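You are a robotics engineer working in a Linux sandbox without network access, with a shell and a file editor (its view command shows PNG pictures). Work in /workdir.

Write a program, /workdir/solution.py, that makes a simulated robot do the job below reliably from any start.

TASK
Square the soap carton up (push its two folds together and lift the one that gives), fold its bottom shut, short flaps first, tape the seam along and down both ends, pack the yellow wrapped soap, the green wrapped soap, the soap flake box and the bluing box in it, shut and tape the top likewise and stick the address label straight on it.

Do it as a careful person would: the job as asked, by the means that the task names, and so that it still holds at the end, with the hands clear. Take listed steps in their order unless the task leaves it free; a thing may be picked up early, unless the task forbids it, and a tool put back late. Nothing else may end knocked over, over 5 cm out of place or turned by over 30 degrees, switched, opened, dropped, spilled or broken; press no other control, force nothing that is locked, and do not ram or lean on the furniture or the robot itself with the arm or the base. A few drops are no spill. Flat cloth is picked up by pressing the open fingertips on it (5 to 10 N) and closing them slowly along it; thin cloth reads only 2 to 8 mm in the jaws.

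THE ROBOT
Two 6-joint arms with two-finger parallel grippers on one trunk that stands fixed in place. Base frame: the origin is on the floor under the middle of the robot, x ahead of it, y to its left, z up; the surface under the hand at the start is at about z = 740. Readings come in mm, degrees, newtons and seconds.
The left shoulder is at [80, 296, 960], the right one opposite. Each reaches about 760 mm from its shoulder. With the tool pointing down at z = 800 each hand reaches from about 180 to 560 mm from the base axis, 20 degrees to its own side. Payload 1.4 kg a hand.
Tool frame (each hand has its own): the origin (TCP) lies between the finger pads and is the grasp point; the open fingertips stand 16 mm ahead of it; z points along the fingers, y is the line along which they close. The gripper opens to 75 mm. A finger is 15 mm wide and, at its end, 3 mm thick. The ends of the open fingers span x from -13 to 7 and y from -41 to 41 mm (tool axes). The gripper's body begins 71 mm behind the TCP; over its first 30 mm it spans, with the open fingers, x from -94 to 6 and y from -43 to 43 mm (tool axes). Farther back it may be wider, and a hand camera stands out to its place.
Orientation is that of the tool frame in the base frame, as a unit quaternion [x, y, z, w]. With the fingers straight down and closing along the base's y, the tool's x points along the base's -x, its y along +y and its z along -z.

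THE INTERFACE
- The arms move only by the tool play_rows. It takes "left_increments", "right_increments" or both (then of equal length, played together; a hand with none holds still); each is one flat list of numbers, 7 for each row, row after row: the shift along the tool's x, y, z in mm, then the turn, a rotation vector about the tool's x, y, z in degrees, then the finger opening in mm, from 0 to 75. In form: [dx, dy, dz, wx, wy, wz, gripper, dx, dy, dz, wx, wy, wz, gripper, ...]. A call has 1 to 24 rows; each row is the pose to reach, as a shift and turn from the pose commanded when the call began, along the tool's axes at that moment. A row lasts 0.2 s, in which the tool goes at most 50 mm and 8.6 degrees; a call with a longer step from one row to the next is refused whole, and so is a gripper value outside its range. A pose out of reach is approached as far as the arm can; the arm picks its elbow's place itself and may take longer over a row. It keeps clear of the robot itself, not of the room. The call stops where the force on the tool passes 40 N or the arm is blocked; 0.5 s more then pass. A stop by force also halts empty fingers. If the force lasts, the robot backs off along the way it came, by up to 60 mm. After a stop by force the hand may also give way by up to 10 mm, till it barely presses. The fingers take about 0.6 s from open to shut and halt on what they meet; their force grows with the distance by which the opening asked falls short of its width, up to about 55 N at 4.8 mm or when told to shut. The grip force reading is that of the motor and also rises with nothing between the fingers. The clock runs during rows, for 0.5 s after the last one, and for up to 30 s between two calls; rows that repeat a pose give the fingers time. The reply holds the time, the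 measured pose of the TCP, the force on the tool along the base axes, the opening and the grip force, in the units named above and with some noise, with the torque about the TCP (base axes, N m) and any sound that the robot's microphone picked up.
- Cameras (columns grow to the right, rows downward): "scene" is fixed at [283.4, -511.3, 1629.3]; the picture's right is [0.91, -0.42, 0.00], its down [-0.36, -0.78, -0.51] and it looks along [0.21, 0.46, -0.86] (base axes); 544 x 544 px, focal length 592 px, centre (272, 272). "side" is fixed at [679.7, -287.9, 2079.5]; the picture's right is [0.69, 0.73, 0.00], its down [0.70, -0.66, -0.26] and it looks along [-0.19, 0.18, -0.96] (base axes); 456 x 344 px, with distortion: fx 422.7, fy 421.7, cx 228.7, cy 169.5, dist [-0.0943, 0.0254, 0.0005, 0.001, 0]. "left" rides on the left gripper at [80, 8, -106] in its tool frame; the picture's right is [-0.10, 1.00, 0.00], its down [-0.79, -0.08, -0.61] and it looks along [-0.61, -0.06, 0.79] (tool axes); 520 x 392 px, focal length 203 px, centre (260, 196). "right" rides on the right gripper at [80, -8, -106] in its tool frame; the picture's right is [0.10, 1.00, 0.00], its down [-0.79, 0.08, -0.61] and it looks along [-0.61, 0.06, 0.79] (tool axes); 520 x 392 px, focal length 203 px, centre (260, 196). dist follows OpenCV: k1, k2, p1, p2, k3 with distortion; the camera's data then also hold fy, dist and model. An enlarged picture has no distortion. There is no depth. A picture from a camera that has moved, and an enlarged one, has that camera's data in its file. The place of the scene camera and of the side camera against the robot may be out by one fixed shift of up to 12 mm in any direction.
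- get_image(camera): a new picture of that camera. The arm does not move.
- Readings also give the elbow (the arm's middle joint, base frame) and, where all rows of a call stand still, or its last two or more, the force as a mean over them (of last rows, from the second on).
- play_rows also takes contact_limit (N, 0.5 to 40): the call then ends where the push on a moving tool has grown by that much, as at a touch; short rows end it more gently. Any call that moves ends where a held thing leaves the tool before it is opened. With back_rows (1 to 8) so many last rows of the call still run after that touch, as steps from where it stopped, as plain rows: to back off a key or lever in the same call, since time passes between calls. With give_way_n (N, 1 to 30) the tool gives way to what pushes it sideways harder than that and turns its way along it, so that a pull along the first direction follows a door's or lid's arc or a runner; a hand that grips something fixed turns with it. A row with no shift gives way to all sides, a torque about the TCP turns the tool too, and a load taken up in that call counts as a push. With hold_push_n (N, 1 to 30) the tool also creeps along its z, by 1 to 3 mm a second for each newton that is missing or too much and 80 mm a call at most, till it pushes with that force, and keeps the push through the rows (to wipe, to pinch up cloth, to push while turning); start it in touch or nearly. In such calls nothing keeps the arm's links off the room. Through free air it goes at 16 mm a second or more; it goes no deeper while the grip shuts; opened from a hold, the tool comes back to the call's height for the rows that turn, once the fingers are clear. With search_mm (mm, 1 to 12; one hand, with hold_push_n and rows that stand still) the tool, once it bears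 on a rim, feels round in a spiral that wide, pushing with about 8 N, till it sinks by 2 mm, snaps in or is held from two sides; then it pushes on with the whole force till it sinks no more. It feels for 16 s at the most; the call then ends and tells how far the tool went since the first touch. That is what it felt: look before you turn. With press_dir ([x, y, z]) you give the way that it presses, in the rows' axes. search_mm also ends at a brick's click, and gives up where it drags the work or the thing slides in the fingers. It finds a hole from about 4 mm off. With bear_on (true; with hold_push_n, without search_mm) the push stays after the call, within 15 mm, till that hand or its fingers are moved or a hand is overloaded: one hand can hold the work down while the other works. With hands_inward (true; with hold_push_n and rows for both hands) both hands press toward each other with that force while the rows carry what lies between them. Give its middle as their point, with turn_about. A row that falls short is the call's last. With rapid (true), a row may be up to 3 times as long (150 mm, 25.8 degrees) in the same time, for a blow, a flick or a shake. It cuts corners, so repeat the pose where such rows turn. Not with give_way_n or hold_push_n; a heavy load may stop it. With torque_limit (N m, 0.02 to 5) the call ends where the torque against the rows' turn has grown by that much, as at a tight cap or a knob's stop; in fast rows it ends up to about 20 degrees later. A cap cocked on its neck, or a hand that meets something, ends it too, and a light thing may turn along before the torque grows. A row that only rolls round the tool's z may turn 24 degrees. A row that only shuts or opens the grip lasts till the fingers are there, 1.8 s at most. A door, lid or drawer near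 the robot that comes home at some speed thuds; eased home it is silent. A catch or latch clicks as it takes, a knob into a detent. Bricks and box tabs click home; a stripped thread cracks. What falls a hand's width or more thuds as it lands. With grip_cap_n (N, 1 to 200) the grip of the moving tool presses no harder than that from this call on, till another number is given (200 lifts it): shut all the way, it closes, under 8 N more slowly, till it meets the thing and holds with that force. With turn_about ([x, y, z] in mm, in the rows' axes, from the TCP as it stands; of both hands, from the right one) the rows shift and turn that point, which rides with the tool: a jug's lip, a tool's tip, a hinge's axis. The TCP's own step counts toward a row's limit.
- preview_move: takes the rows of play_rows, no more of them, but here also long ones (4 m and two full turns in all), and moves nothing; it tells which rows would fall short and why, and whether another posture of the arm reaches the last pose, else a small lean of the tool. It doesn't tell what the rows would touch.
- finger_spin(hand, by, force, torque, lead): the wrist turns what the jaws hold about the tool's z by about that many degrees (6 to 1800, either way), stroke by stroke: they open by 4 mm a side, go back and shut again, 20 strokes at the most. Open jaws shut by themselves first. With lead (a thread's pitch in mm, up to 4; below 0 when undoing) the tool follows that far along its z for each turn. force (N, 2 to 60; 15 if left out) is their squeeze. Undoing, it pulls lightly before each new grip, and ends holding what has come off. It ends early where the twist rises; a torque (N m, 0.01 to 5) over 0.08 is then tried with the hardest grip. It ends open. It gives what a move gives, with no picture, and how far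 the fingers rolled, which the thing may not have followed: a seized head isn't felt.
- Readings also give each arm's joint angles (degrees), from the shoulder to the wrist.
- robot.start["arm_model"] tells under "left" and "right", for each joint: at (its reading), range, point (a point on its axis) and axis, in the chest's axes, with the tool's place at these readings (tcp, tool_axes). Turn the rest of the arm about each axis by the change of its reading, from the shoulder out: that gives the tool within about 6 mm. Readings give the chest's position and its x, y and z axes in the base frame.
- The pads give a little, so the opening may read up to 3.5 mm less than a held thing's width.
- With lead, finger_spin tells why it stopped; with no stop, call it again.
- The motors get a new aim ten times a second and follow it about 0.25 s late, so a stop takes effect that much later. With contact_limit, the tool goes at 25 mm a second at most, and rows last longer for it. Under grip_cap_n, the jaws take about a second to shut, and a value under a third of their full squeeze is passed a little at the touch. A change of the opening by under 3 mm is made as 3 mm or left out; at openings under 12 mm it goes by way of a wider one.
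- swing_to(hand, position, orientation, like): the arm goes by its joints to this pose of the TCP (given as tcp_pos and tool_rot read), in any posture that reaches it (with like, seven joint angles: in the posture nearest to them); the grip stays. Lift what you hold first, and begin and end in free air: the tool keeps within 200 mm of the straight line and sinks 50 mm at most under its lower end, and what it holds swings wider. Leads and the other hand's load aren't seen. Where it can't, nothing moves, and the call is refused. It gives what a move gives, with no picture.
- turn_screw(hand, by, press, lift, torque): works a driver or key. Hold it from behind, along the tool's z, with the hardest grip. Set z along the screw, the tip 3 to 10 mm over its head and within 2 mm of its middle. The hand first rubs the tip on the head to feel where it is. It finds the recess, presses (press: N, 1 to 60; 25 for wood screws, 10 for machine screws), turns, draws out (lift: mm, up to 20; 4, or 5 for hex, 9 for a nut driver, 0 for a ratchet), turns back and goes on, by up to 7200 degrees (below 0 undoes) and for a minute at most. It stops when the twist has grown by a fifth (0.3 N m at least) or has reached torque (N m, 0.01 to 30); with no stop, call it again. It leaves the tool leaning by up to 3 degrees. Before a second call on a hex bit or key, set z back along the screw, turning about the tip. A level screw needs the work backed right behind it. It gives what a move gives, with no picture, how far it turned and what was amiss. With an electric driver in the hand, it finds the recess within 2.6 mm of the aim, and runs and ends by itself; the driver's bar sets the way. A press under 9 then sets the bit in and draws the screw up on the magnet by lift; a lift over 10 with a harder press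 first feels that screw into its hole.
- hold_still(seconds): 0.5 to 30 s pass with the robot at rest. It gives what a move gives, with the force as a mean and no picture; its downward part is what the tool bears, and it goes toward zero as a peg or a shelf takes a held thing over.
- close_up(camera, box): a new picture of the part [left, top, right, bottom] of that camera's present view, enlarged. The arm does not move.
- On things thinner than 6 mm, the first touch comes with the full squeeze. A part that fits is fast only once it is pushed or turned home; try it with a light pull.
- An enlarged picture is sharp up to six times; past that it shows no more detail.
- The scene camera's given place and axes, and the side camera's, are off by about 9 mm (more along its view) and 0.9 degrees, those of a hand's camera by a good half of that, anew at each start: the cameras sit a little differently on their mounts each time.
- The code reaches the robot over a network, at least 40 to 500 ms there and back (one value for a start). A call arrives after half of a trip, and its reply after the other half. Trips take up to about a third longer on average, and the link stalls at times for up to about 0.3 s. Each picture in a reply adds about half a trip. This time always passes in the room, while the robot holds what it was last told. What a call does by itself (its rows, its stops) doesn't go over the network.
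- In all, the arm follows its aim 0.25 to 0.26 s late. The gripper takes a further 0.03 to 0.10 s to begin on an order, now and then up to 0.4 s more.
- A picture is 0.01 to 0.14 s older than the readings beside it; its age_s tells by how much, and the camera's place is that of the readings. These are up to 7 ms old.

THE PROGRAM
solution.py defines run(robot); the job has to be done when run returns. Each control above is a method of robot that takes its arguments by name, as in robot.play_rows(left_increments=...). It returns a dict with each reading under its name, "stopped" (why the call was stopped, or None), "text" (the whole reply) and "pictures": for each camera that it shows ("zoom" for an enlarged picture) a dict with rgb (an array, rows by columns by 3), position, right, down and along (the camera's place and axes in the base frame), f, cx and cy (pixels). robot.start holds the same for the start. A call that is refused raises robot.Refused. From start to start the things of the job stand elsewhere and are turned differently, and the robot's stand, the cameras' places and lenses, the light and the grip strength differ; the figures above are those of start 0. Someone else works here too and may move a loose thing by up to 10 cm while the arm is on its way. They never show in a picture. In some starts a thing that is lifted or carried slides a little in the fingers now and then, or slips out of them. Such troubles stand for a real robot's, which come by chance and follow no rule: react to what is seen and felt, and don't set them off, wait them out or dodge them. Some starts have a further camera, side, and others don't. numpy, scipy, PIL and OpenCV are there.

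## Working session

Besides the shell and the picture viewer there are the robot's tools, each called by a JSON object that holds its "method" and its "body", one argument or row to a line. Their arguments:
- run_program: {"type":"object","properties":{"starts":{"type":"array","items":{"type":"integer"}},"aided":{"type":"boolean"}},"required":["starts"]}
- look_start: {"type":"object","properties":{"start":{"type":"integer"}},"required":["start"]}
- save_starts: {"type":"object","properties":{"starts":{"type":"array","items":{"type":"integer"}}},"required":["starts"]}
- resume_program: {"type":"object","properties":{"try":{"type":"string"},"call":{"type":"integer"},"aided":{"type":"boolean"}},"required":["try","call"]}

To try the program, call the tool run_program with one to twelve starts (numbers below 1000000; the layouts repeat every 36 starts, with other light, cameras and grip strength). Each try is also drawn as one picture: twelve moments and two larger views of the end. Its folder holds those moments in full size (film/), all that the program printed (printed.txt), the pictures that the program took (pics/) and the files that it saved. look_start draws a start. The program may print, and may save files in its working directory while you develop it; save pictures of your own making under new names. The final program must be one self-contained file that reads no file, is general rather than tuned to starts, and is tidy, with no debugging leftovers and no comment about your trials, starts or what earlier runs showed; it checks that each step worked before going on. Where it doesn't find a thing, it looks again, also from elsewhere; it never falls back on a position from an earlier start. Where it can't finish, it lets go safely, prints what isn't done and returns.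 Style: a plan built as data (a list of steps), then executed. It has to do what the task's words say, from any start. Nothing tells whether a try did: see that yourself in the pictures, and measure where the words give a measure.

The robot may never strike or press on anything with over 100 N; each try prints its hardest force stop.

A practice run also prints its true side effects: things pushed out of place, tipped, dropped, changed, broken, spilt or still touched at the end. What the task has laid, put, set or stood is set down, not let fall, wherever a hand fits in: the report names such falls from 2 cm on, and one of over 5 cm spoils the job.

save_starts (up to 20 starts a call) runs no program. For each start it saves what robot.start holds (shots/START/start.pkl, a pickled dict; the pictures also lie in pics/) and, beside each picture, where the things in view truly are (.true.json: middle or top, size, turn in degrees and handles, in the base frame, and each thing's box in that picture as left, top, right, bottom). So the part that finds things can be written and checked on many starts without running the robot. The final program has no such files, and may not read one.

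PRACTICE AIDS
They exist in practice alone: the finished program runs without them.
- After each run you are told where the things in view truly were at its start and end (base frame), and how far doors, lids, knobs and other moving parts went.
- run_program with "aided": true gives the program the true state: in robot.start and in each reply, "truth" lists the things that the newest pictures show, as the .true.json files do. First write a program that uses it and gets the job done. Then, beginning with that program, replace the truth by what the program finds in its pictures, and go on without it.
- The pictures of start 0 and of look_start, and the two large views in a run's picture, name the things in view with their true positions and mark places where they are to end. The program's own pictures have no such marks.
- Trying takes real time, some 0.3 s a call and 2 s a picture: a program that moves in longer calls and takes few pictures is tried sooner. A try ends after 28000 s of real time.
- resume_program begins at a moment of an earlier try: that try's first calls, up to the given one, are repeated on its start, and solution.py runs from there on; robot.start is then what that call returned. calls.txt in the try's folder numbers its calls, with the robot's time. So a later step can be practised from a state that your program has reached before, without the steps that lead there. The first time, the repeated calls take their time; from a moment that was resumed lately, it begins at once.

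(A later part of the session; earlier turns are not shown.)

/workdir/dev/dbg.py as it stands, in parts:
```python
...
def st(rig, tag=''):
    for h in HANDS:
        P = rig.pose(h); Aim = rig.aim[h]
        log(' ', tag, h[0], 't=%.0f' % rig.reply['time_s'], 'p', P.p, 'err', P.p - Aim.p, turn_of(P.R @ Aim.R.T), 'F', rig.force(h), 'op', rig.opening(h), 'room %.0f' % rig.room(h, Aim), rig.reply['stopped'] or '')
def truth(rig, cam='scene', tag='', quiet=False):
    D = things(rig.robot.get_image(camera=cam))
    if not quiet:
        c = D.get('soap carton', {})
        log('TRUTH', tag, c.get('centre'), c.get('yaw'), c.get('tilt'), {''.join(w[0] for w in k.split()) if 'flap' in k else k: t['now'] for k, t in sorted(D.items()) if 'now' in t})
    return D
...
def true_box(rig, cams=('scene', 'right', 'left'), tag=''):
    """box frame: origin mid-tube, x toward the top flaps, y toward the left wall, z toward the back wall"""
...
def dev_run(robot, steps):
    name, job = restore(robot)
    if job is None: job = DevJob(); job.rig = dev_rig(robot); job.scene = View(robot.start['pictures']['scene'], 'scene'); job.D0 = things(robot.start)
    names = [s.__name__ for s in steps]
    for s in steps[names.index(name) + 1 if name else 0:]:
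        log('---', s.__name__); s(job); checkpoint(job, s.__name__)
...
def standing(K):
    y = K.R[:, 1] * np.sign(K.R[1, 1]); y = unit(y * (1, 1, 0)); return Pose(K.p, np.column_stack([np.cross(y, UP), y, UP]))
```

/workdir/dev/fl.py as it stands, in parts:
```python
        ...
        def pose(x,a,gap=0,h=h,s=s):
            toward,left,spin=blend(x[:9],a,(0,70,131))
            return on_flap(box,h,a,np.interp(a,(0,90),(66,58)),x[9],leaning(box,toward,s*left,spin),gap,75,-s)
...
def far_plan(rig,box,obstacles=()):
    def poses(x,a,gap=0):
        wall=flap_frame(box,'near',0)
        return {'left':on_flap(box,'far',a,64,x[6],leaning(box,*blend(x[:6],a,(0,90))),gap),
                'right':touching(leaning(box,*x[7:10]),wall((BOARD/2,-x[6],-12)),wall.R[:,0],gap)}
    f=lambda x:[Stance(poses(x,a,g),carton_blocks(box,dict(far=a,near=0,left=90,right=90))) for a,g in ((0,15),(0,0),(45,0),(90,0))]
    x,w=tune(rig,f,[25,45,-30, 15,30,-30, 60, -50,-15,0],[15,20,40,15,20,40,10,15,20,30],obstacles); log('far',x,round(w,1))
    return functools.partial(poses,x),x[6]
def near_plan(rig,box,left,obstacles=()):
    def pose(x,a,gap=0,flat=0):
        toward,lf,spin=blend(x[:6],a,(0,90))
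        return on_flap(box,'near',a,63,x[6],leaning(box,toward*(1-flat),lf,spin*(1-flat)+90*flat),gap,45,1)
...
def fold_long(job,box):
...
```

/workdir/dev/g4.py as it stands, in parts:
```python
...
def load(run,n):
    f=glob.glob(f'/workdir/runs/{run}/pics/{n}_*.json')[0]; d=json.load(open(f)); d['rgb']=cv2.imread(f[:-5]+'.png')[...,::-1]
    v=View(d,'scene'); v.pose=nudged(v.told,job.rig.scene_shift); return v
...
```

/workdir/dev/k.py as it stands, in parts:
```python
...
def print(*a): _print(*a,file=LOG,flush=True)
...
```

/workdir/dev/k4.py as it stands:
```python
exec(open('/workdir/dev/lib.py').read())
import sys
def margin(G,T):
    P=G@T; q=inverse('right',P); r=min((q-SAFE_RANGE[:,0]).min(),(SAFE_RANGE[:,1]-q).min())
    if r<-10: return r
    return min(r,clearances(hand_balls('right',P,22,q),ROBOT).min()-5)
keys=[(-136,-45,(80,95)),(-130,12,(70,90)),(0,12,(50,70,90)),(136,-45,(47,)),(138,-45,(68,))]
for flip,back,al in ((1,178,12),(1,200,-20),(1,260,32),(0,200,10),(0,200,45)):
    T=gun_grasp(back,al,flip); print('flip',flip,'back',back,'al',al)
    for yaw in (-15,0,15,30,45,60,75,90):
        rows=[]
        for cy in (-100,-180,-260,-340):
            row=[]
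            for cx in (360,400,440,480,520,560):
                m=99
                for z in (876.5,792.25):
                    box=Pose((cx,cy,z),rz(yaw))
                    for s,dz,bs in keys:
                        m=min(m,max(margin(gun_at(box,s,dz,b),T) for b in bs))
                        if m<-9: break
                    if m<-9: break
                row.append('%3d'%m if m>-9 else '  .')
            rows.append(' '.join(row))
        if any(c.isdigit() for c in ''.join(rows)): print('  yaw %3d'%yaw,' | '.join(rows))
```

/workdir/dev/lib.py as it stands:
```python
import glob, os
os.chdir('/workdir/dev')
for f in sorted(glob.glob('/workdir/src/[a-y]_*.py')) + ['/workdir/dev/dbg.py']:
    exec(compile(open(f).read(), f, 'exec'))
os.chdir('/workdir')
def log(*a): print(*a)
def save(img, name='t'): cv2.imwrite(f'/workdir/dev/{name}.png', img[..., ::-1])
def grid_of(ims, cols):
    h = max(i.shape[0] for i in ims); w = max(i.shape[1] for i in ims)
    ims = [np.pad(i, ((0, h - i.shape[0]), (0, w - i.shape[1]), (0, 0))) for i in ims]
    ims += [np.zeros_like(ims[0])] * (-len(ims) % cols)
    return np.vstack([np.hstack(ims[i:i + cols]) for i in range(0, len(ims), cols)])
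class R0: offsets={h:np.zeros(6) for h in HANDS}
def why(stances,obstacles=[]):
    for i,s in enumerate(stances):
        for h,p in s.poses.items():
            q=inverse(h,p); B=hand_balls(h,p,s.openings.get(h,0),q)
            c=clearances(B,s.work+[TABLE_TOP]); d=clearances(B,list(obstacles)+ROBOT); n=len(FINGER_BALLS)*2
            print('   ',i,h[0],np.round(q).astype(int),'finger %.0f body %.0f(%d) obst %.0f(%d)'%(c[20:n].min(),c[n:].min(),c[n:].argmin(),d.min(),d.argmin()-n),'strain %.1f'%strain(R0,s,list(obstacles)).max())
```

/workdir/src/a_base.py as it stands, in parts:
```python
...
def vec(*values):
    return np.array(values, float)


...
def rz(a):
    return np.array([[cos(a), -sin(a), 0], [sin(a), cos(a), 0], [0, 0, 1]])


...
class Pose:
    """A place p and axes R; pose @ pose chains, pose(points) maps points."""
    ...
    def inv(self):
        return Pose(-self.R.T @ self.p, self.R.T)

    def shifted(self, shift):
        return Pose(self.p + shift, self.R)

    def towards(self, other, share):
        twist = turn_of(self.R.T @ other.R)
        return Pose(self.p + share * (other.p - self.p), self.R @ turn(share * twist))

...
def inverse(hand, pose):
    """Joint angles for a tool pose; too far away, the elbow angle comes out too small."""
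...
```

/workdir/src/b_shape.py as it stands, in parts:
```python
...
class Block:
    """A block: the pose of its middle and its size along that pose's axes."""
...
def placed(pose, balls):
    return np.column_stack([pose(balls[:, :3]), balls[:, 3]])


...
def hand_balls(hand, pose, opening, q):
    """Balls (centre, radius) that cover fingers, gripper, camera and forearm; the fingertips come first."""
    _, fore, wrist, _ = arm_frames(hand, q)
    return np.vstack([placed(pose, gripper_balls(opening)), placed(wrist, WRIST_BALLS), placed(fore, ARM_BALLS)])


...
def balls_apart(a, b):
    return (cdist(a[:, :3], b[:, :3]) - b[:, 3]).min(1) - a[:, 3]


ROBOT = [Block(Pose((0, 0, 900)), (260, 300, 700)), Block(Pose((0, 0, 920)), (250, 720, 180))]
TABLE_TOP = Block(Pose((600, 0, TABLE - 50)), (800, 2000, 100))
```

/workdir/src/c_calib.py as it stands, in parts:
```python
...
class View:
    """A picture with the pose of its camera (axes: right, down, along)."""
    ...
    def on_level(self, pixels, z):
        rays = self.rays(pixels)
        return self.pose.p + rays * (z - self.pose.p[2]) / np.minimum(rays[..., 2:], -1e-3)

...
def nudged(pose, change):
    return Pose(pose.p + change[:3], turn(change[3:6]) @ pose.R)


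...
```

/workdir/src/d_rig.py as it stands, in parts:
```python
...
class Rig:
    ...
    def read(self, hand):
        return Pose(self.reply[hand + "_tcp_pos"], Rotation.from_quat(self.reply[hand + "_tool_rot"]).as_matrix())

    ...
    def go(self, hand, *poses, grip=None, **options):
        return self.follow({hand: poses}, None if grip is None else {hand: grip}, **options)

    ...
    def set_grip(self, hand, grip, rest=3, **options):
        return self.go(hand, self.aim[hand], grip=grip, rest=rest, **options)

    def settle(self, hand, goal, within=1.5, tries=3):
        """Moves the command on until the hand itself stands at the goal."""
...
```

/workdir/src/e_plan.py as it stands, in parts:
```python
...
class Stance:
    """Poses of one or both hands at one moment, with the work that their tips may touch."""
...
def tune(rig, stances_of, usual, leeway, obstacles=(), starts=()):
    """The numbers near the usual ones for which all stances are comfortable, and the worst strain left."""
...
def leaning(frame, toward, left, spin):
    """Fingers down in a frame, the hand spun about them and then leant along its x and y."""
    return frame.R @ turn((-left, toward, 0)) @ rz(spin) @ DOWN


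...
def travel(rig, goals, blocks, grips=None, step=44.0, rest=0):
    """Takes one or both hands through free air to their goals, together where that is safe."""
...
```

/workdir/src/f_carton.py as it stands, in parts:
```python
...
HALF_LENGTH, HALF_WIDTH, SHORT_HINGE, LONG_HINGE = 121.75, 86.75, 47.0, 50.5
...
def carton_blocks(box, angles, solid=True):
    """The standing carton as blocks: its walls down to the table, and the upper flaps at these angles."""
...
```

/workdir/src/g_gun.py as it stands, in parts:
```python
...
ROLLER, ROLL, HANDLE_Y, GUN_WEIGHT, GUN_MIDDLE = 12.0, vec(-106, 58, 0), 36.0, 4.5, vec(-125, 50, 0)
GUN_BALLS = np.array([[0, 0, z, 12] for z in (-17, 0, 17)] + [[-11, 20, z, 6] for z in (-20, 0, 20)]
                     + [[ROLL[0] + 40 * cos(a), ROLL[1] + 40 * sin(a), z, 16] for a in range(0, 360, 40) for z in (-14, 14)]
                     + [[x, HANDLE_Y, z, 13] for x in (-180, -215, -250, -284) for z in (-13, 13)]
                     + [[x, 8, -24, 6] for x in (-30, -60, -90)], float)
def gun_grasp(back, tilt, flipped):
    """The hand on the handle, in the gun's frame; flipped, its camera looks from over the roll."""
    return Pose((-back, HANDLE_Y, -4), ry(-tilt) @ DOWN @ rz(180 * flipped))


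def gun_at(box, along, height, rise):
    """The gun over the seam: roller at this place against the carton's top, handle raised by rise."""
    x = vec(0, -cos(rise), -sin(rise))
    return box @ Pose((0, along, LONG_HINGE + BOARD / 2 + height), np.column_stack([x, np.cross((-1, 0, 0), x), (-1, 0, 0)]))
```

{"method": "run_program", "body": {
  "starts": [0],
  "aided": true
}}

```text
start 0: the program ran to its end; ended at 17 s after 32 calls; force stops 0; side effects: none; picture: runs/038_start0/film.png
truly, at the start (base frame, mm): soap carton middle [400.0, -65.0, 742.0], turned -90.0 degrees; wrapped soap middle [345.0, 318.0, 759.0], turned -5.0 degrees; soap carton inside top [355.0, -65.0, 828.0], turned -90.0 degrees; wrapped soap middle [252.0, 228.0, 759.0], turned -19.0 degrees; soap flake box middle [425.0, 140.0, 759.0], turned 0.0 degrees; bluing box middle [449.0, 272.0, 756.0], turned -96.0 degrees; address label middle [545.0, 195.0, 815.0], turned -90.0 degrees; soap carton left bottom flap middle [310.0, -30.0, 749.0], turned to 0.0 degrees (shut 90.0, open 0.0); soap carton front bottom flap middle [306.0, -65.0, 742.0], turned to 0.0 degrees (shut 90.0, open 0.0); soap carton left wall middle [400.0, -30.0, 749.0], turned to 2.0 degrees (shut 90.0, open 0.0); soap carton left top flap middle [490.0, -30.0, 749.0], turned to 0.0 degrees (shut 90.0, open 0.0); soap carton back bottom flap middle [306.0, -235.0, 752.0], turned to 0.0 degrees (shut 90.0, open 0.0); soap carton front top flap middle [494.0, -65.0, 742.0], turned to 0.0 degrees (shut 90.0, open 0.0); soap carton back wall middle [400.0, -235.0, 752.0], turned to 178.0 degrees (shut 90.0, open 0.0); soap carton right bottom flap middle [310.0, -270.0, 745.0], turned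 to -0.0 degrees (shut 90.0, open 0.0); label feeder middle [571.0, 195.0, 777.0], turned -90.0 degrees
truly, at the end (base frame, mm): soap carton middle [400.0, -65.0, 742.0], turned -90.0 degrees; wrapped soap middle [345.0, 318.0, 759.0], turned -5.0 degrees; soap carton inside top [355.0, -65.0, 828.0], turned -90.0 degrees; wrapped soap middle [252.0, 228.0, 759.0], turned -19.0 degrees; soap flake box middle [425.0, 140.0, 759.0], turned 0.0 degrees; bluing box middle [449.0, 272.0, 756.0], turned -96.0 degrees; address label middle [545.0, 195.0, 815.0], turned -90.0 degrees; soap carton back wall middle [400.0, -235.0, 752.0], turned to 178.0 degrees (shut 90.0, open 0.0); soap carton back top flap middle [494.0, -235.0, 752.0], turned to 0.0 degrees (shut 90.0, open 0.0); soap carton right wall middle [400.0, -270.0, 745.0], turned to 2.0 degrees (shut 90.0, open 0.0); soap carton back bottom flap middle [306.0, -235.0, 752.0], turned to 0.0 degrees (shut 90.0, open 0.0); soap carton right bottom flap middle [310.0, -270.0, 745.0], turned to -0.0 degrees (shut 90.0, open 0.0); label feeder middle [571.0, 195.0, 777.0], turned -90.0 degrees; red tape gun middle [409.0, -486.0, 769.0], turned 10.0 degrees; soap carton front top flap middle [494.0, -65.0, 742.0], turned to 0.0 degrees (shut 90.0, open 0.0); soap carton left wall middle [400.0, -30.0, 749.0], turned to 2.0 degrees (shut 90.0, open 0.0)
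truly, parts that move: soap carton left bottom flap turns from 90 (shut) to 0 (open) degrees: 0 at the start, 0 to 0 on the way, 0 at the end; soap carton front bottom flap turns from 90 (shut) to 0 (open) degrees: 0 at the start, 0 to 0 on the way, 0 at the end; soap carton left wall turns from 90 (shut) to 0 (open) degrees: 2 at the start, 2 to 2 on the way, 2 at the end; soap carton left top flap turns from 90 (shut) to 0 (open) degrees: 0 at the start, 0 to 0 on the way, 0 at the end; soap carton back bottom flap turns from 90 (shut) to 0 (open) degrees: 0 at the start, 0 to 0 on the way, 0 at the end; soap carton front top flap turns from 90 (shut) to 0 (open) degrees: 0 at the start, 0 to 0 on the way, 0 at the end; soap carton back wall turns from 90 (shut) to 0 (open) degrees: 178 at the start, 178 to 178 on the way, 178 at the end; soap carton right bottom flap turns from 90 (shut) to 0 (open) degrees: -0 at the start, -0 to -0 on the way, -0 at the end
```

```bash
cd /workdir; cut -c1-400 runs/038_start0/log.txt | head -40
```

```text
every row is in reach
0 950 330 every row is in reach
0 950 360 every row is in reach
0 950 390 every row is in reach
0 950 420 every row is in reach
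0 950 450 every row is in reach
0 1040 330 every row is in reach
0 1040 360 every row is in reach
0 1040 390 every row is in reach
0 1040 420 every row is in reach
0 1040 450 every row is in reach
0 1130 330 right hand would fall short: row 24 (row 24: the arm would meet the other arm; short by 8.0 mm and 0.0 degrees; no clear posture reaches the last pose from here; it does with the tool turned by [3.0, 10.0, 11.0] degrees about the base axes)
0 1130 360 every row is in reach
0 1130 390 every row is in reach
0 1130 420 every row is in reach
0 1130 450 every row is in reach
25 950 330 right hand would fall short: row 2, 3, 4 (row 2: joint 3 at its end (1 is at the shoulder); short by 48.0 mm and 0.0 degrees; another posture of the arm reaches the last pose)
25 950 360 every row is in reach
25 950 390 every row is in reach
25 950 420 every row is in reach
25 950 450 every row is in reach
25 1040 330 every row is in reach
25 1040 360 every row is in reach
25 1040 390 every row is in reach
25 1040 420 every row is in reach
25 1040 450 every row is in reach
25 1130 330 every row is in reach
25 1130 360 every row is in reach
25 1130 390 every row is in reach
25 1130 420 every row is in reach
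25 1130 450 every row is in reach
```

```bash
cd /workdir && python3 - <<'EOF'
exec(open('/workdir/dev/lib.py').read())
out=[]
for n in range(36):
    s=pickle.load(open(f'shots/{n}/start.pkl','rb'))
    for c,p in s['pictures'].items():
        if c in('scene','side'): print(n,c,np.round(p['position']),np.round(np.array(p['along'])*100),round(p['f']),p['rgb'].shape[:2],end=' | ')
    print()
ims=[]
for n,c in ((0,'side'),(9,'scene')):
    s=pickle.load(open(f'shots/{n}/start.pkl','rb')); ims.append(cv2.resize(s['pictures'][c]['rgb'],None,fx=1.5,fy=1.5))
save(grid_of(ims,2))
EOF
```

```text
0 scene [ 283. -511. 1629.] [ 21.  46. -86.] 592 (544, 544) | 0 side [ 680. -288. 2080.] [-19.  18. -96.] 423 (344, 456) | 
1 scene [ 162. -709. 1437.] [ 31.  65. -69.] 566 (544, 544) | 1 side [ 711. -130. 1709.] [-35.   5. -93.] 390 (344, 456) | 
2 scene [ 125. -810. 1449.] [ 31.  68. -67.] 492 (544, 544) | 2 side [ 660. -264. 2138.] [-21.  12. -97.] 375 (344, 456) | 
3 scene [ 179. -706. 1514.] [ 31.  51. -80.] 531 (544, 544) | 3 side [  92. -165. 2080.] [ 27.   2. -96.] 426 (344, 456) | 
4 scene [   -6. -1396.  1946.] [ 29.  70. -65.] 747 (544, 544) | 4 side [ 706.  -90. 1854.] [-20.   2. -98.] 359 (344, 456) | 
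5 scene [ 338. -636. 1602.] [ 17.  56. -81.] 495 (544, 544) | 5 side [ 654.   75. 1864.] [-16.  -3. -99.] 332 (344, 456) | 
6 scene [ 113.  364. 1710.] [ 29. -52. -80.] 646 (544, 544) | 6 side [ 730.  -76. 1851.] [-27.  -1. -96.] 326 (344, 456) | 
7 scene [ 285. -658. 1496.] [ 18.  63. -75.] 507 (544, 544) | 7 side [ 156. -426. 2034.] [ 22.  26. -94.] 426 (344, 456) | 
8 scene [ 179.  511. 1648.] [ 29. -55. -78.] 725 (544, 544) | 8 side [ 286. -120. 1827.] [ 20.   5. -98.] 426 (344, 456) | 
9 scene [1020. -300. 1511.] [-65.  24. -72.] 619 (544, 544) | 9 side [ 307.  163. 1729.] [ 13. -27. -95.] 333 (344, 456) | 
10 scene [ 222. -719. 1545.] [ 23.  53. -81.] 578 (544, 544) | 10 side [ 154.  -46. 1832.] [ 20.   6. -98.] 344 (344, 456) | 
11 scene [ 378.  834. 1853.] [  3. -67. -74.] 747 (544, 544) | 11 side [ 334.   42. 1833.] [ 10. -14. -99.] 292 (344, 456) | 
12 scene [ 309. -815. 1461.] [ 20.  69. -70.] 569 (544, 544) | 12 side [ 533.  -88. 1868.] [  -7.    3. -100.] 325 (344, 456) | 
13 scene [ 153. -751. 1389.] [ 39.  69. -62.] 482 (544, 544) | 13 side [ 332. -214. 1826.] [ 18.  10. -98.] 402 (344, 456) | 
14 scene [ 282.  520. 1702.] [ 19. -57. -80.] 663 (544, 544) | 14 side [ 178.  -59. 2191.] [ 23.   6. -97.] 422 (344, 456) | 
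15 scene [ 158.  475. 1680.] [ 28. -52. -81.] 649 (544, 544) | 15 side [ 301. -240. 1817.] [ 21.  14. -97.] 418 (344, 456) | 
16 scene [ 261. -841. 1420.] [ 21.  71. -67.] 519 (544, 544) | 16 side [ 265. -282. 1787.] [ 20.  15. -97.] 370 (344, 456) | 
17 scene [ 264. -757. 1529.] [ 20.  56. -80.] 513 (544, 544) | 17 side [ 728.  -38. 1725.] [-30. -20. -93.] 367 (344, 456) | 
18 scene [ 219. -622. 1550.] [ 33.  53. -78.] 561 (544, 544) | 18 side [ 601. -126. 1761.] [  -3.    2. -100.] 426 (344, 456) | 
19 scene [   76. -1011.  1761.] [ 36.  62. -70.] 651 (544, 544) | 19 side [ 262. -176. 1852.] [ 17.   8. -98.] 288 (344, 456) | 
20 scene [ 250. -945. 1773.] [ 24.  62. -75.] 747 (544, 544) | 20 side [ 374. -178. 1771.] [ 20.   2. -98.] 413 (344, 456) | 
21 scene [1023.   19. 1532.] [-64. -16. -75.] 585 (544, 544) | 21 side [ 212. -292. 1749.] [ 24.  25. -94.] 404 (344, 456) | 
22 scene [ 361. -560. 1569.] [ 16.  52. -84.] 519 (544, 544) | 22 side [ 219. -176. 2046.] [ 24.   9. -97.] 426 (344, 456) | 
23 scene [ -170. -1290.  2018.] [ 37.  63. -68.] 747 (544, 544) | 23 side [ 108. -353. 2176.] [ 21.  15. -97.] 426 (344, 456) | 
24 scene [ 287. -690. 1503.] [ 20.  64. -74.] 560 (544, 544) | 24 side [ 203.   98. 1820.] [ 22.  -0. -97.] 348 (344, 456) | 
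25 scene [ 126.  395. 1700.] [ 26. -42. -87.] 446 (544, 544) | 25 side [ 366. -293. 1835.] [ 17.  11. -98.] 411 (344, 456) | 
26 scene [  -36. -1022.  1657.] [ 42.  61. -67.] 747 (544, 544) | 26 side [ 744.  -88. 2117.] [-25.  -8. -97.] 426 (344, 456) | 
27 scene [ 135. -758. 1421.] [ 38.  63. -68.] 493 (544, 544) | 27 side [ 595. -114. 2145.] [-12.   1. -99.] 426 (344, 456) | 
28 scene [ 103. -843. 1367.] [ 40.  67. -62.] 535 (544, 544) | 28 side [   1.  194. 2071.] [ 35. -26. -90.] 426 (344, 456) | 
29 scene [ 141. -908. 1455.] [ 26.  71. -66.] 477 (544, 544) | 29 side [ 496.  -29. 1804.] [-13. -12. -98.] 320 (344, 456) | 
30 scene [ 134.  421. 1681.] [ 20. -47. -86.] 493 (544, 544) | 30 side [ -92.  -64. 2120.] [ 40.  -7. -91.] 426 (344, 456) | 
31 scene [ 182.  492. 1665.] [ 19. -49. -85.] 498 (544, 544) | 31 side [ 648.  211. 2178.] [-12. -24. -96.] 426 (344, 456) | 
32 scene [ 349. -858. 1446.] [ 10.  71. -70.] 498 (544, 544) | 32 side [ 151. -282. 1738.] [ 29.   9. -95.] 425 (344, 456) | 
33 scene [  72. -752. 1531.] [ 30.  53. -79.] 476 (544, 544) | 33 side [  70.  143. 1839.] [ 27. -30. -92.] 347 (344, 456) | 
34 scene [ 240. -822. 1413.] [ 37.  69. -61.] 518 (544, 544) | 34 side [ 571. -166. 2236.] [ -9.   6. -99.] 333 (344, 456) | 
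35 scene [ 247. -795. 1484.] [ 28.  70. -66.] 464 (544, 544) | 35 side [ 739.   -6. 1867.] [-31.  -3. -95.] 327 (344, 456) | 
```

View /workdir/dev/t.png

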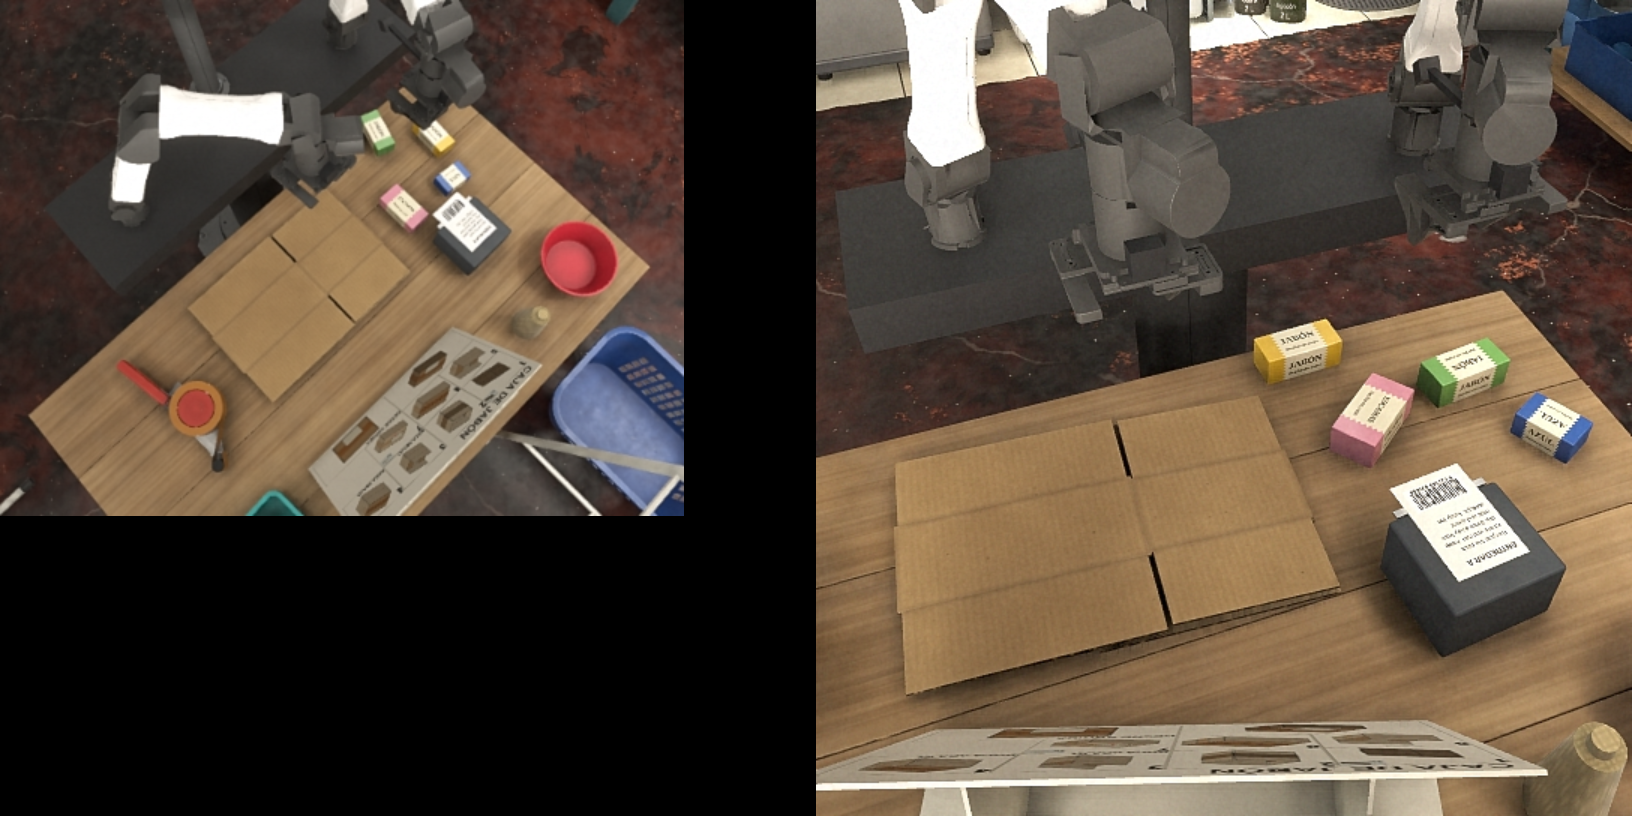

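```bash
cd /workdir && python3 - <<'EOF'
exec(open('/workdir/dev/lib.py').read())
s=pickle.load(open('shots/9/start.pkl','rb')); v=View(s['pictures']['scene'],'scene'); v.pose=nudged(v.told,vec(12.5,-9.8,4.9,-.4,-.3,.1))
s=pickle.load(open('shots/0/start.pkl','rb')); w=View(s['pictures']['side'],'side')
px=lambda x,y:((x-816)/1.5,y/1.5)
for z in (870,880,893,905):
    print(z,'back corner',v.on_level(px(836,192),z),'front corner',v.on_level(px(848,310),z),'edge',v.on_level(px(1340,215),z),'base',v.on_level(px(957,233),z),'mast',v.on_level(px(1178,148),z), 'side',w.on_level(vec(48,210)/1.5,z),w.on_level(vec(108,280)/1.5,z))
print([v.on_level(px(861,352),z) for z in (800,820,840)])
EOF
```

```text
870 back corner [ -58.  -431.9  870. ] front corner [ 179.5 -434.4  870. ] edge [200.3 132.6 870. ] base [  79.6 -303.8  870. ] mast [-10.   -3.2 870. ] side [ -35.5 -428.2  870. ] [ 162.5 -429.5  870. ]
880 back corner [ -41.1 -430.   880. ] front corner [ 192.7 -432.5  880. ] edge [213.2 125.8 880. ] base [  94.4 -303.9  880. ] mast [  6.2  -8.  880. ] side [ -29.6 -427.1  880. ] [ 166.7 -428.3  880. ]
893 back corner [ -19.1 -427.5  893. ] front corner [ 209.9 -430.   893. ] edge [230.  116.9 893. ] base [ 113.6 -304.   893. ] mast [ 27.1 -14.2 893. ] side [ -21.9 -425.6  893. ] [ 172.3 -426.8  893. ]
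905 back corner [   1.2 -425.2  905. ] front corner [ 225.7 -427.6  905. ] edge [245.4 108.7 905. ] base [ 131.3 -304.1  905. ] mast [ 46.5 -19.9 905. ] side [ -14.8 -424.2  905. ] [ 177.4 -425.4  905. ]
[array([ 167.7, -439.5,  800. ]), array([ 191.9, -435.8,  820. ]), array([ 216. , -432.2,  840. ])]
```

```bash
cd /workdir && python3 - <<'EOF'
s=open('src/b_shape.py').read()
s=s.replace("ROBOT = [Block(Pose((0, 0, 900)), (260, 300, 700)), Block(Pose((0, 0, 920)), (250, 720, 180))]",
"""ROBOT = [Block(Pose((45, 0, 825)), (250, 880, 66)), Block(Pose((-30, 0, 1200)), (70, 70, 700)),
         Block(Pose((65, 300, 930)), (100, 100, 150)), Block(Pose((65, -300, 930)), (100, 100, 150))]""")
open('src/b_shape.py','w').write(s)
EOF
sed -i 's/for cy in (-100,-180,-260,-340)/for cy in (-60,-130,-200,-270)/; s/for cx in (360,400,440,480,520,560)/for cx in (340,380,420,460,500,540)/' dev/k4.py; python3 dev/k4.py
```

```text
flip 1 back 178 al 12
  yaw -15   .   .   .   .   .   . |   .   .   .   .   .   . |  -5   2   6  12  13   . |   1   4   9  15  20  23
  yaw   0   .  -1  -7   .   .   . |   1   5  11  17  20  12 |   3   7  13  21  25  28 |  11  15  21  26  30  34
  yaw  15   7  13  19  23  27  26 |   7  14  22  27  31  35 |  14  19  23  29  36  40 |  10  12  17  22  29  36
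  yaw  30  17  24  29  34  39  44 |  17  22  27  32  37  40 |  10  11  15  19  25  32 |   0   2   5  10  15  21
  yaw  45   .  22  27  31  36  36 |   .  11  14  18  23  27 |   0   1   2   5   9  14 |   .   .   .   .  -3   4
  yaw  60   .  11  13  15  18  23 |   0  -1   0   1   5  10 |   .   .   .   .   .   0 |   .   .   .   .   .   .
  yaw  75  -3  -3  -2   0   4   . |   .   .   .   .   .   . |   .   .   .   .   .   . |   .   .   .   .   .   .
flip 1 back 200 al -20
  yaw  15   .   .   .   .   .  -7 |   .   .   .   .   .   . |   .   .   .   .   .  -8 |   .   .   .   .   .   .
  yaw  30   .   .   .   .  -8  -2 |   .   .   .   .   .   . |   .   .   .   .   .   . |   .   .   .   .   .   .
flip 1 back 260 al 32
  yaw  15   .   .   .   .   .   . |   .   .   .   .   .   . |   .   0   8   6  -1   . |   5  19  22  25  28  17
  yaw  30   .   .   .   .   .   . |   2  17  23  26  22   2 |   8  20  24  27  25   7 |   7  21  25  30  20  -7
  yaw  45   .  -4  24  21   2   . |   .  -8  25  27   9   . |   .   .  28  23   0   . |   .   .  20  10   .   .
  yaw  60   .   .  -4  -1   .   . |   .   .  -5  -1   .   . |   .   0  14   .   .   . |   .   .   .   .   .   .
  yaw  75   .   .   .   .   .   . |   .  -6   .   .   .   . |   .   .   .   .   .   . |   .   .   .   .   .   .
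  yaw  90  -6   .   .   .   .   . |   .   .   .   .   .   . |   .   .   .   .   .   . |   .   .   .   .   .   .
flip 0 back 200 al 10
flip 0 back 200 al 45
```

```bash
cd /workdir && cat > dev/e26.py <<'EOF'
def s_short(job): pass
def true_gun(rig,cams=('right','scene')):
    for cam in cams:
        g=truth(rig,cam,quiet=True).get('red tape gun')
        if g: log('  GUN',g['centre'],g['yaw'],g['tilt']); return Pose(g['centre'],rz(g['yaw']+.55))@Pose((141.5,-50.5,0))
def gun_blocks(G): return [Block(G@Pose((-141.5,50.5,0)),(307,125,58))]
def take(rig,P,blocks,opening=52):
    travel(rig,{'right':P.shifted((0,0,62))},blocks,{'right':opening},rest=1); rig.settle('right',P.shifted((0,0,62)))
    d=rig.aim['right'].p-rig.pose('right').p
    rig.go('right',P.shifted(d*(1,1,0)),step=18,rest=1); rig.settle('right',P); st(rig,'at')
    rig.set_grip('right',0,rest=4)
def s_move(job):
    rig=job.rig; K,D=true_box(rig); box=standing(K); blocks=carton_blocks(box,dict(far=0,near=0,left=88,right=88))
    goal=Pose((400,-170,box.p[2]),rz(20))
    hold=lambda b,x: Pose(b((-86.75,x[0],LONG_HINGE+64)),leaning(b,0,x[1],-90))
    x,w=tune(rig,lambda x:[Stance({'left':hold(b,x)}) for b in (box,goal)],[60,45],[15,15]); log(x,w)
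    G=Pose((409+13,-486,769),rz(10.5))@Pose((141.5,-50.5,0)); T=gun_grasp(190,0,0)
    travel(rig,{'left':hold(box,x).shifted((0,25,40)),'right':(G@T).shifted((0,0,70))},blocks+gun_blocks(G),{'left':40,'right':52})
    rig.go('left',hold(box,x),step=15); rig.set_grip('left',0,rest=4)
    rig.go('left',*[hold(box.towards(goal,k),x) for k in (.25,.5,.75,1)],step=12,rest=1); rig.settle('left',hold(goal,x)); rig.set_grip('left',40); rig.go('left',hold(goal,x).shifted((0,25,40)))
    G=true_gun(rig); take(rig,G@T,blocks); job.G0=G
    M=Pose(G(GUN_MIDDLE)); G2=M@Pose((0,-10,0),rz(45))@M.inv()@G
    rig.go('right',(G@T).shifted((0,0,8)),(G2@T).shifted((0,0,8)),G2@T,step=15,spin=6,rest=1); rig.set_grip('right',52); rig.go('right',(G2@T).shifted((0,0,70))); job.G=true_gun(rig)
    log(inverse('right',job.G@gun_grasp(178,10,1)))
def s_long(job):
    K,D=true_box(job.rig); fold_long(job,standing(K))
def run(robot): dev_run(robot,[s_short,s_move,s_long])
EOF
cat > dev/o3.py <<'EOF'
exec(open('/workdir/dev/lib.py').read()); exec(open('/workdir/dev/fl.py').read())
box=Pose((400,-170,876.5),rz(20))
P,y=far_plan(R0,box); Q,hold=near_plan(R0,box,P(90)['left'])
for a in (0,45,90): why([Stance(P(a),carton_blocks(box,dict(far=a,near=0,left=90,right=90)))])
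why([Stance({'left':hold(0)},carton_blocks(box,dict(far=90,near=90)),{'left':45})])
T=gun_grasp(178,10,1)
for s,dz,b in [(-136,-45,82),(-130,12,90),(-60,12,90),(0,12,90),(30,12,100)]:
    G=gun_at(box,s,dz,b); B=np.vstack([hand_balls('right',G@T,22,inverse('right',G@T)),placed(G,GUN_BALLS)]); print(s,inverse('right',G@T),balls_apart(B,hand_balls('left',hold(0),45,inverse('left',hold(0)))).min())
EOF
python3 dev/o3.py
```

```text
far [ 16.3  51.4 -26.5  16.2  30.3 -28.4  67.3 -58.3  16.   41.5] 0.6
near [-35.  -25.   90.  -10.  -22.3  90.  -32.1  92.3  40.5] 0.1
    0 l [28 45 54 46 46 35] finger 8 body 35(10) obst 148(32) strain 0.6
    0 r [ 66 -18 153   4 140 -15] finger 8 body 20(0) obst 28(16) strain 0.6
    0 l [33 46 51 56 54 35] finger 24 body 54(11) obst 147(32) strain 0.6
    0 r [ 66 -18 153   4 140 -15] finger 8 body 20(0) obst 28(16) strain 0.6
    0 l [38 51 47 63 61 34] finger 19 body 45(8) obst 146(32) strain 0.6
    0 r [ 66 -18 153   4 140 -15] finger 8 body 20(0) obst 28(16) strain 0.6
    0 l [ 48  23  91  28  76 -17] finger 28 body 67(9) obst 156(32) strain 0.0
-136 [-11.7 -19.7 136.6 -15.5  60.2 -13.9] 165.9258226205916
-130 [-17.1 -17.4 122.3  -2.4  53.6  -7.5] 190.57779993322833
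-60 [ -3.1 -25.7 127.9  -1.3  67.3  -4.2] 120.82320259518906
0 [ 11.9 -29.7 130.1  -0.4  82.   -1.4] 61.37389274293089
30 [  8.5 -29.2 132.2  -2.9  77.    7.8] 39.97918999773959
```

```bash
cd /workdir && ./mk dev/fl.py dev/e26.py
```

```text
16:18:59
```

{"method": "resume_program", "body": {
  "try": "034_start0",
  "call": 50,
  "aided": true
}}

```text
start 0: the program ran to its end; ended at 184 s after 48 calls; force stops 0; side effects: none; picture: runs/039_start0/film.png
truly, at the start (base frame, mm): soap carton middle [400.0, -65.0, 742.0], turned -90.0 degrees; wrapped soap middle [345.0, 318.0, 759.0], turned -5.0 degrees; soap carton inside top [355.0, -65.0, 828.0], turned -90.0 degrees; wrapped soap middle [252.0, 228.0, 759.0], turned -19.0 degrees; soap flake box middle [425.0, 140.0, 759.0], turned 0.0 degrees; bluing box middle [449.0, 272.0, 756.0], turned -96.0 degrees; address label middle [545.0, 195.0, 815.0], turned -90.0 degrees; soap carton left bottom flap middle [310.0, -30.0, 749.0], turned to 0.0 degrees (shut 90.0, open 0.0); soap carton front bottom flap middle [306.0, -65.0, 742.0], turned to 0.0 degrees (shut 90.0, open 0.0); soap carton left wall middle [400.0, -30.0, 749.0], turned to 2.0 degrees (shut 90.0, open 0.0); soap carton left top flap middle [490.0, -30.0, 749.0], turned to 0.0 degrees (shut 90.0, open 0.0); soap carton back bottom flap middle [306.0, -235.0, 752.0], turned to 0.0 degrees (shut 90.0, open 0.0); soap carton front top flap middle [494.0, -65.0, 742.0], turned to 0.0 degrees (shut 90.0, open 0.0); soap carton back wall middle [400.0, -235.0, 752.0], turned to 178.0 degrees (shut 90.0, open 0.0); soap carton right bottom flap middle [310.0, -270.0, 745.0], turned to -0.0 degrees (shut 90.0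, open 0.0); label feeder middle [571.0, 195.0, 777.0], turned -90.0 degrees
truly, at the end (base frame, mm): soap carton middle [358.0, -307.0, 876.0], turned -19.0 degrees; wrapped soap middle [345.0, 318.0, 759.0], turned -5.0 degrees; soap carton inside top [387.0, -225.0, 921.0], turned -19.0 degrees; wrapped soap middle [252.0, 228.0, 759.0], turned -19.0 degrees; soap flake box middle [425.0, 140.0, 759.0], turned 0.0 degrees; bluing box middle [449.0, 272.0, 756.0], turned -96.0 degrees; address label middle [545.0, 195.0, 815.0], turned -90.0 degrees; soap carton back bottom flap middle [422.0, -146.0, 970.0], turned to 1.5 degrees (shut 90.0, open 0.0); soap carton right bottom flap middle [465.0, -251.0, 924.0], turned to 89.2 degrees (shut 90.0, open 0.0); soap carton left bottom flap middle [315.0, -202.0, 929.0], turned to 81.8 degrees (shut 90.0, open 0.0); soap carton front bottom flap middle [358.0, -308.0, 970.0], turned to -1.0 degrees (shut 90.0, open 0.0); soap carton back wall middle [422.0, -145.0, 876.0], turned to 92.3 degrees (shut 90.0, open 0.0); soap carton right wall middle [505.0, -266.0, 876.0], turned to 87.7 degrees (shut 90.0, open 0.0); soap carton left wall middle [275.0, -186.0, 876.0], turned to 87.7 degrees (shut 90.0, open 0.0); soap carton back top flap middle [422.0, -144.0, 783.0], turned to -1.5 degrees (shut 90.0, open 0.0); soap carton left top flap middle [275.0, -186.0, 787.0], turned to -0.0 degrees (shut 90.0, open 0.0)
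truly, parts that move: soap carton left bottom flap turns from 90 (shut) to 0 (open) degrees: 0 at the start, 0 to 87.6 on the way, 81.8 at the end; soap carton front bottom flap turns from 90 (shut) to 0 (open) degrees: 0 at the start, -4.6 to 0 on the way, -1 at the end; soap carton left wall turns from 90 (shut) to 0 (open) degrees: 2 at the start, 2 to 87.9 on the way, 87.7 at the end; soap carton left top flap turns from 90 (shut) to 0 (open) degrees: 0 at the start, 0 to 0 on the way, -0 at the end; soap carton back bottom flap turns from 90 (shut) to 0 (open) degrees: 0 at the start, -4 to 8.4 on the way, 1.5 at the end; soap carton front top flap turns from 90 (shut) to 0 (open) degrees: 0 at the start, 0 to 2.7 on the way, 1.4 at the end; soap carton back wall turns from 90 (shut) to 0 (open) degrees: 178 at the start, 92.1 to 178 on the way, 92.3 at the end; soap carton right bottom flap turns from 90 (shut) to 0 (open) degrees: -0 at the start, -0 to 104.4 on the way, 89.2 at the end
```

```bash
cd /workdir && N=90 ./last 4 400 'zoom|scene' 12; grep hold runs/039_start0/calls.txt
```

```text
16:21:38
runs/039_start0
RESTORED s_short /workdir/dev/ck/96.60_385_380.pkl 0.7
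--- s_move
  BOX  [437.4 -97.  876. ] top [   0.    0. -100.] left [ -2. 100.   0.] walls 87.9 {'bbf': -1.4, 'fbf': -1.4, 'lbf': 87.6, 'rbf': 87.4}
[60. 45.] 0.0
  GUN [422.1, -485.4, 769.0] 10.0 0
  at l t=122 p [ 299.5 -118.9 1031. ] err [ 1.6 -0.6  0.5] [-0.5 -0.2  0.1] F [-0.2 -0.9 -1.6] op 39.6 room 48 
  at r t=122 p [ 372.9 -506.7  770.9] err [-15.4   5.8  25.7] [1.4 3.2 0.6] F [-4.5  0.3 15.2] op 51.8 room 46 
  GUN [438.2, -492.2, 769.0] 54.0 0
[-41.5  50.4  85.1  45.5  80.1  83.9]
CHECKPOINT s_move t=133.30
--- s_long
  BOX  [ 403.2 -170.1  876. ] top [   0.    0. -100.] left [-34.  94.   0.] walls 87.8 {'bbf': -1.4, 'lbf': 87.4, 'rbf': 87.2}
far [ 23.5  50.9  46.4  14.8  30.4 -29.4  66.6 -63.1  26.9   8.5] 0.7
  BOX 30 [ 399.5 -169.7  876.7] top [   0.    0. -100.] left [-35.  94.   0.] walls 87.9 {'bbf': 8.4, 'btf': 1.1, 'ftf': 2.2, 'lbf': 87.4, 'rbf': 87.3}
   l t=148 p [455.9 -66.7 987.2] err [26.   8.5  9. ] [-1.1 -4.1  3. ] F [2.8 3.5 1.9] op 0.0 room 32 
   r t=148 p [ 279.5 -141.3  913.4] err [-3.  -4.6 -5.7] [-2.3  1.3  0.3] F [-2.1 -3.8 -0.7] op 0.0 room 14 
  BOX 60 [ 396.6 -170.8  879.9] top [   4.    1. -100.] left [-35.  94.  -0.] walls 87.8 {'bbf': 5.4, 'ftf': 1.3, 'lbf': 87.3, 'rbf': 87.3}
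   l t=151 p [453.1 -70.5 960.5] err [49.8 12.2 10.3] [-0.7 -9.7  5.4] F [5.6 3.9 1.1] op 0.0 room 25 
   r t=151 p [ 277.2 -147.1  910.4] err [ -5.3 -10.3  -8.6] [-4.6  2.3  0.4] F [-5.7 -1.9  0.6] op 0.0 room 14 
  BOX 90 [ 392.8 -173.1  876. ] top [   0.    0. -100.] left [-37.  93.   0.] walls 87.8 {'bbf': 5.5, 'ftf': 2.7, 'lbf': 87.3, 'rbf': 87.3}
   l t=154 p [450.1 -71.6 941.4] err [47.4 11.3 22.4] [-2.3 -9.   4.2] F [3.3 7.5 3.4] op 0.0 room 15 
   r t=154 p [ 273.9 -152.4  904.6] err [ -6.8 -12.4 -11.8] [-5.3  2.9  0.8] F [-5.5 -0.6 -0.1] op 0.0 room 14 
  BOX B [ 380.8 -178.4  876. ] top [   0.    0. -100.] left [-42.  91.   0.] walls 87.8 {'bbf': 3.7, 'btf': -1.6, 'ftf': 2.0, 'lbf': 87.2, 'rbf': 87.3}
near [-35.  -25.   90.  -10.  -21.8  90.  -32.3  92.4  40.8] 0.2
  BOX 45 [ 353.8 -185.5  876. ] top [   0.    0. -100.] left [-42.  91.   0.] walls 87.8 {'bbf': 1.4, 'lbf': 87.1, 'rbf': 87.2}
   l t=166 p [404.9 -66.9 893. ] err [5.5 1.  5.8] [ 0.1 -2.1  0.4] F [-1.2  0.8  1. ] op 0.0 room 17 
   r t=166 p [ 392.9 -213.2  987.3] err [-1.7  0.7 -2.1] [-0.1  0.1 -0.1] F [-2.9 -0.5 -1.7] op 44.8 room 23 
  BOX 90 [ 353.2 -185.5  876. ] top [   0.    0. -100.] left [-42.  91.   0.] walls 87.8 {'bbf': 1.4, 'lbf': 87.1, 'rbf': 96.8}
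   l t=169 p [404.7 -66.8 892.7] err [5.2 1.1 5.5] [ 0.1 -2.   0.2] F [0.4 0.  2. ] op 0.0 room 17 
   r t=169 p [ 405.5 -206.9  936.8] err [1.5 0.6 3.6] [ 0.3 -0.9 -0.3] F [-2.3 -1.5 -0.9] op 44.8 room 19 
  BOX right straddles [ 353.8 -186.2  876.8] top [   0.    0. -100.] left [-43.  90.   0.] walls 87.9 {'bbf': -4.0, 'lbf': 87.1, 'rbf': 104.0}
  BOX left straddles [ 400.6 -225.5  876. ] top [   0.    0. -100.] left [-94.  33.   0.] walls 87.7 {'bbf': 1.5, 'btf': -1.5, 'lbf': 81.8, 'rbf': 89.2}
   l t=182 p [340.3 -36.9 880. ] err [ 2.2 -0.9 -1.2] [-0.3 -0.4  0.7] F [-0.8 -0.2  0.6] op 45.1 room 48 
   r t=182 p [ 421.5 -197.2  984.6] err [ 7.3  4.  -0.6] [ 0.5 -2.3  0.8] F [-4.7 -1.5 -2.7] op 44.8 room -2 
CHECKPOINT s_long t=184.20
10 35.0 s hold_still
13 41.5 s hold_still
40 78.6 s hold_still
50 96.6 s hold_still
71 133.3 s hold_still
98 184.2 s hold_still
```

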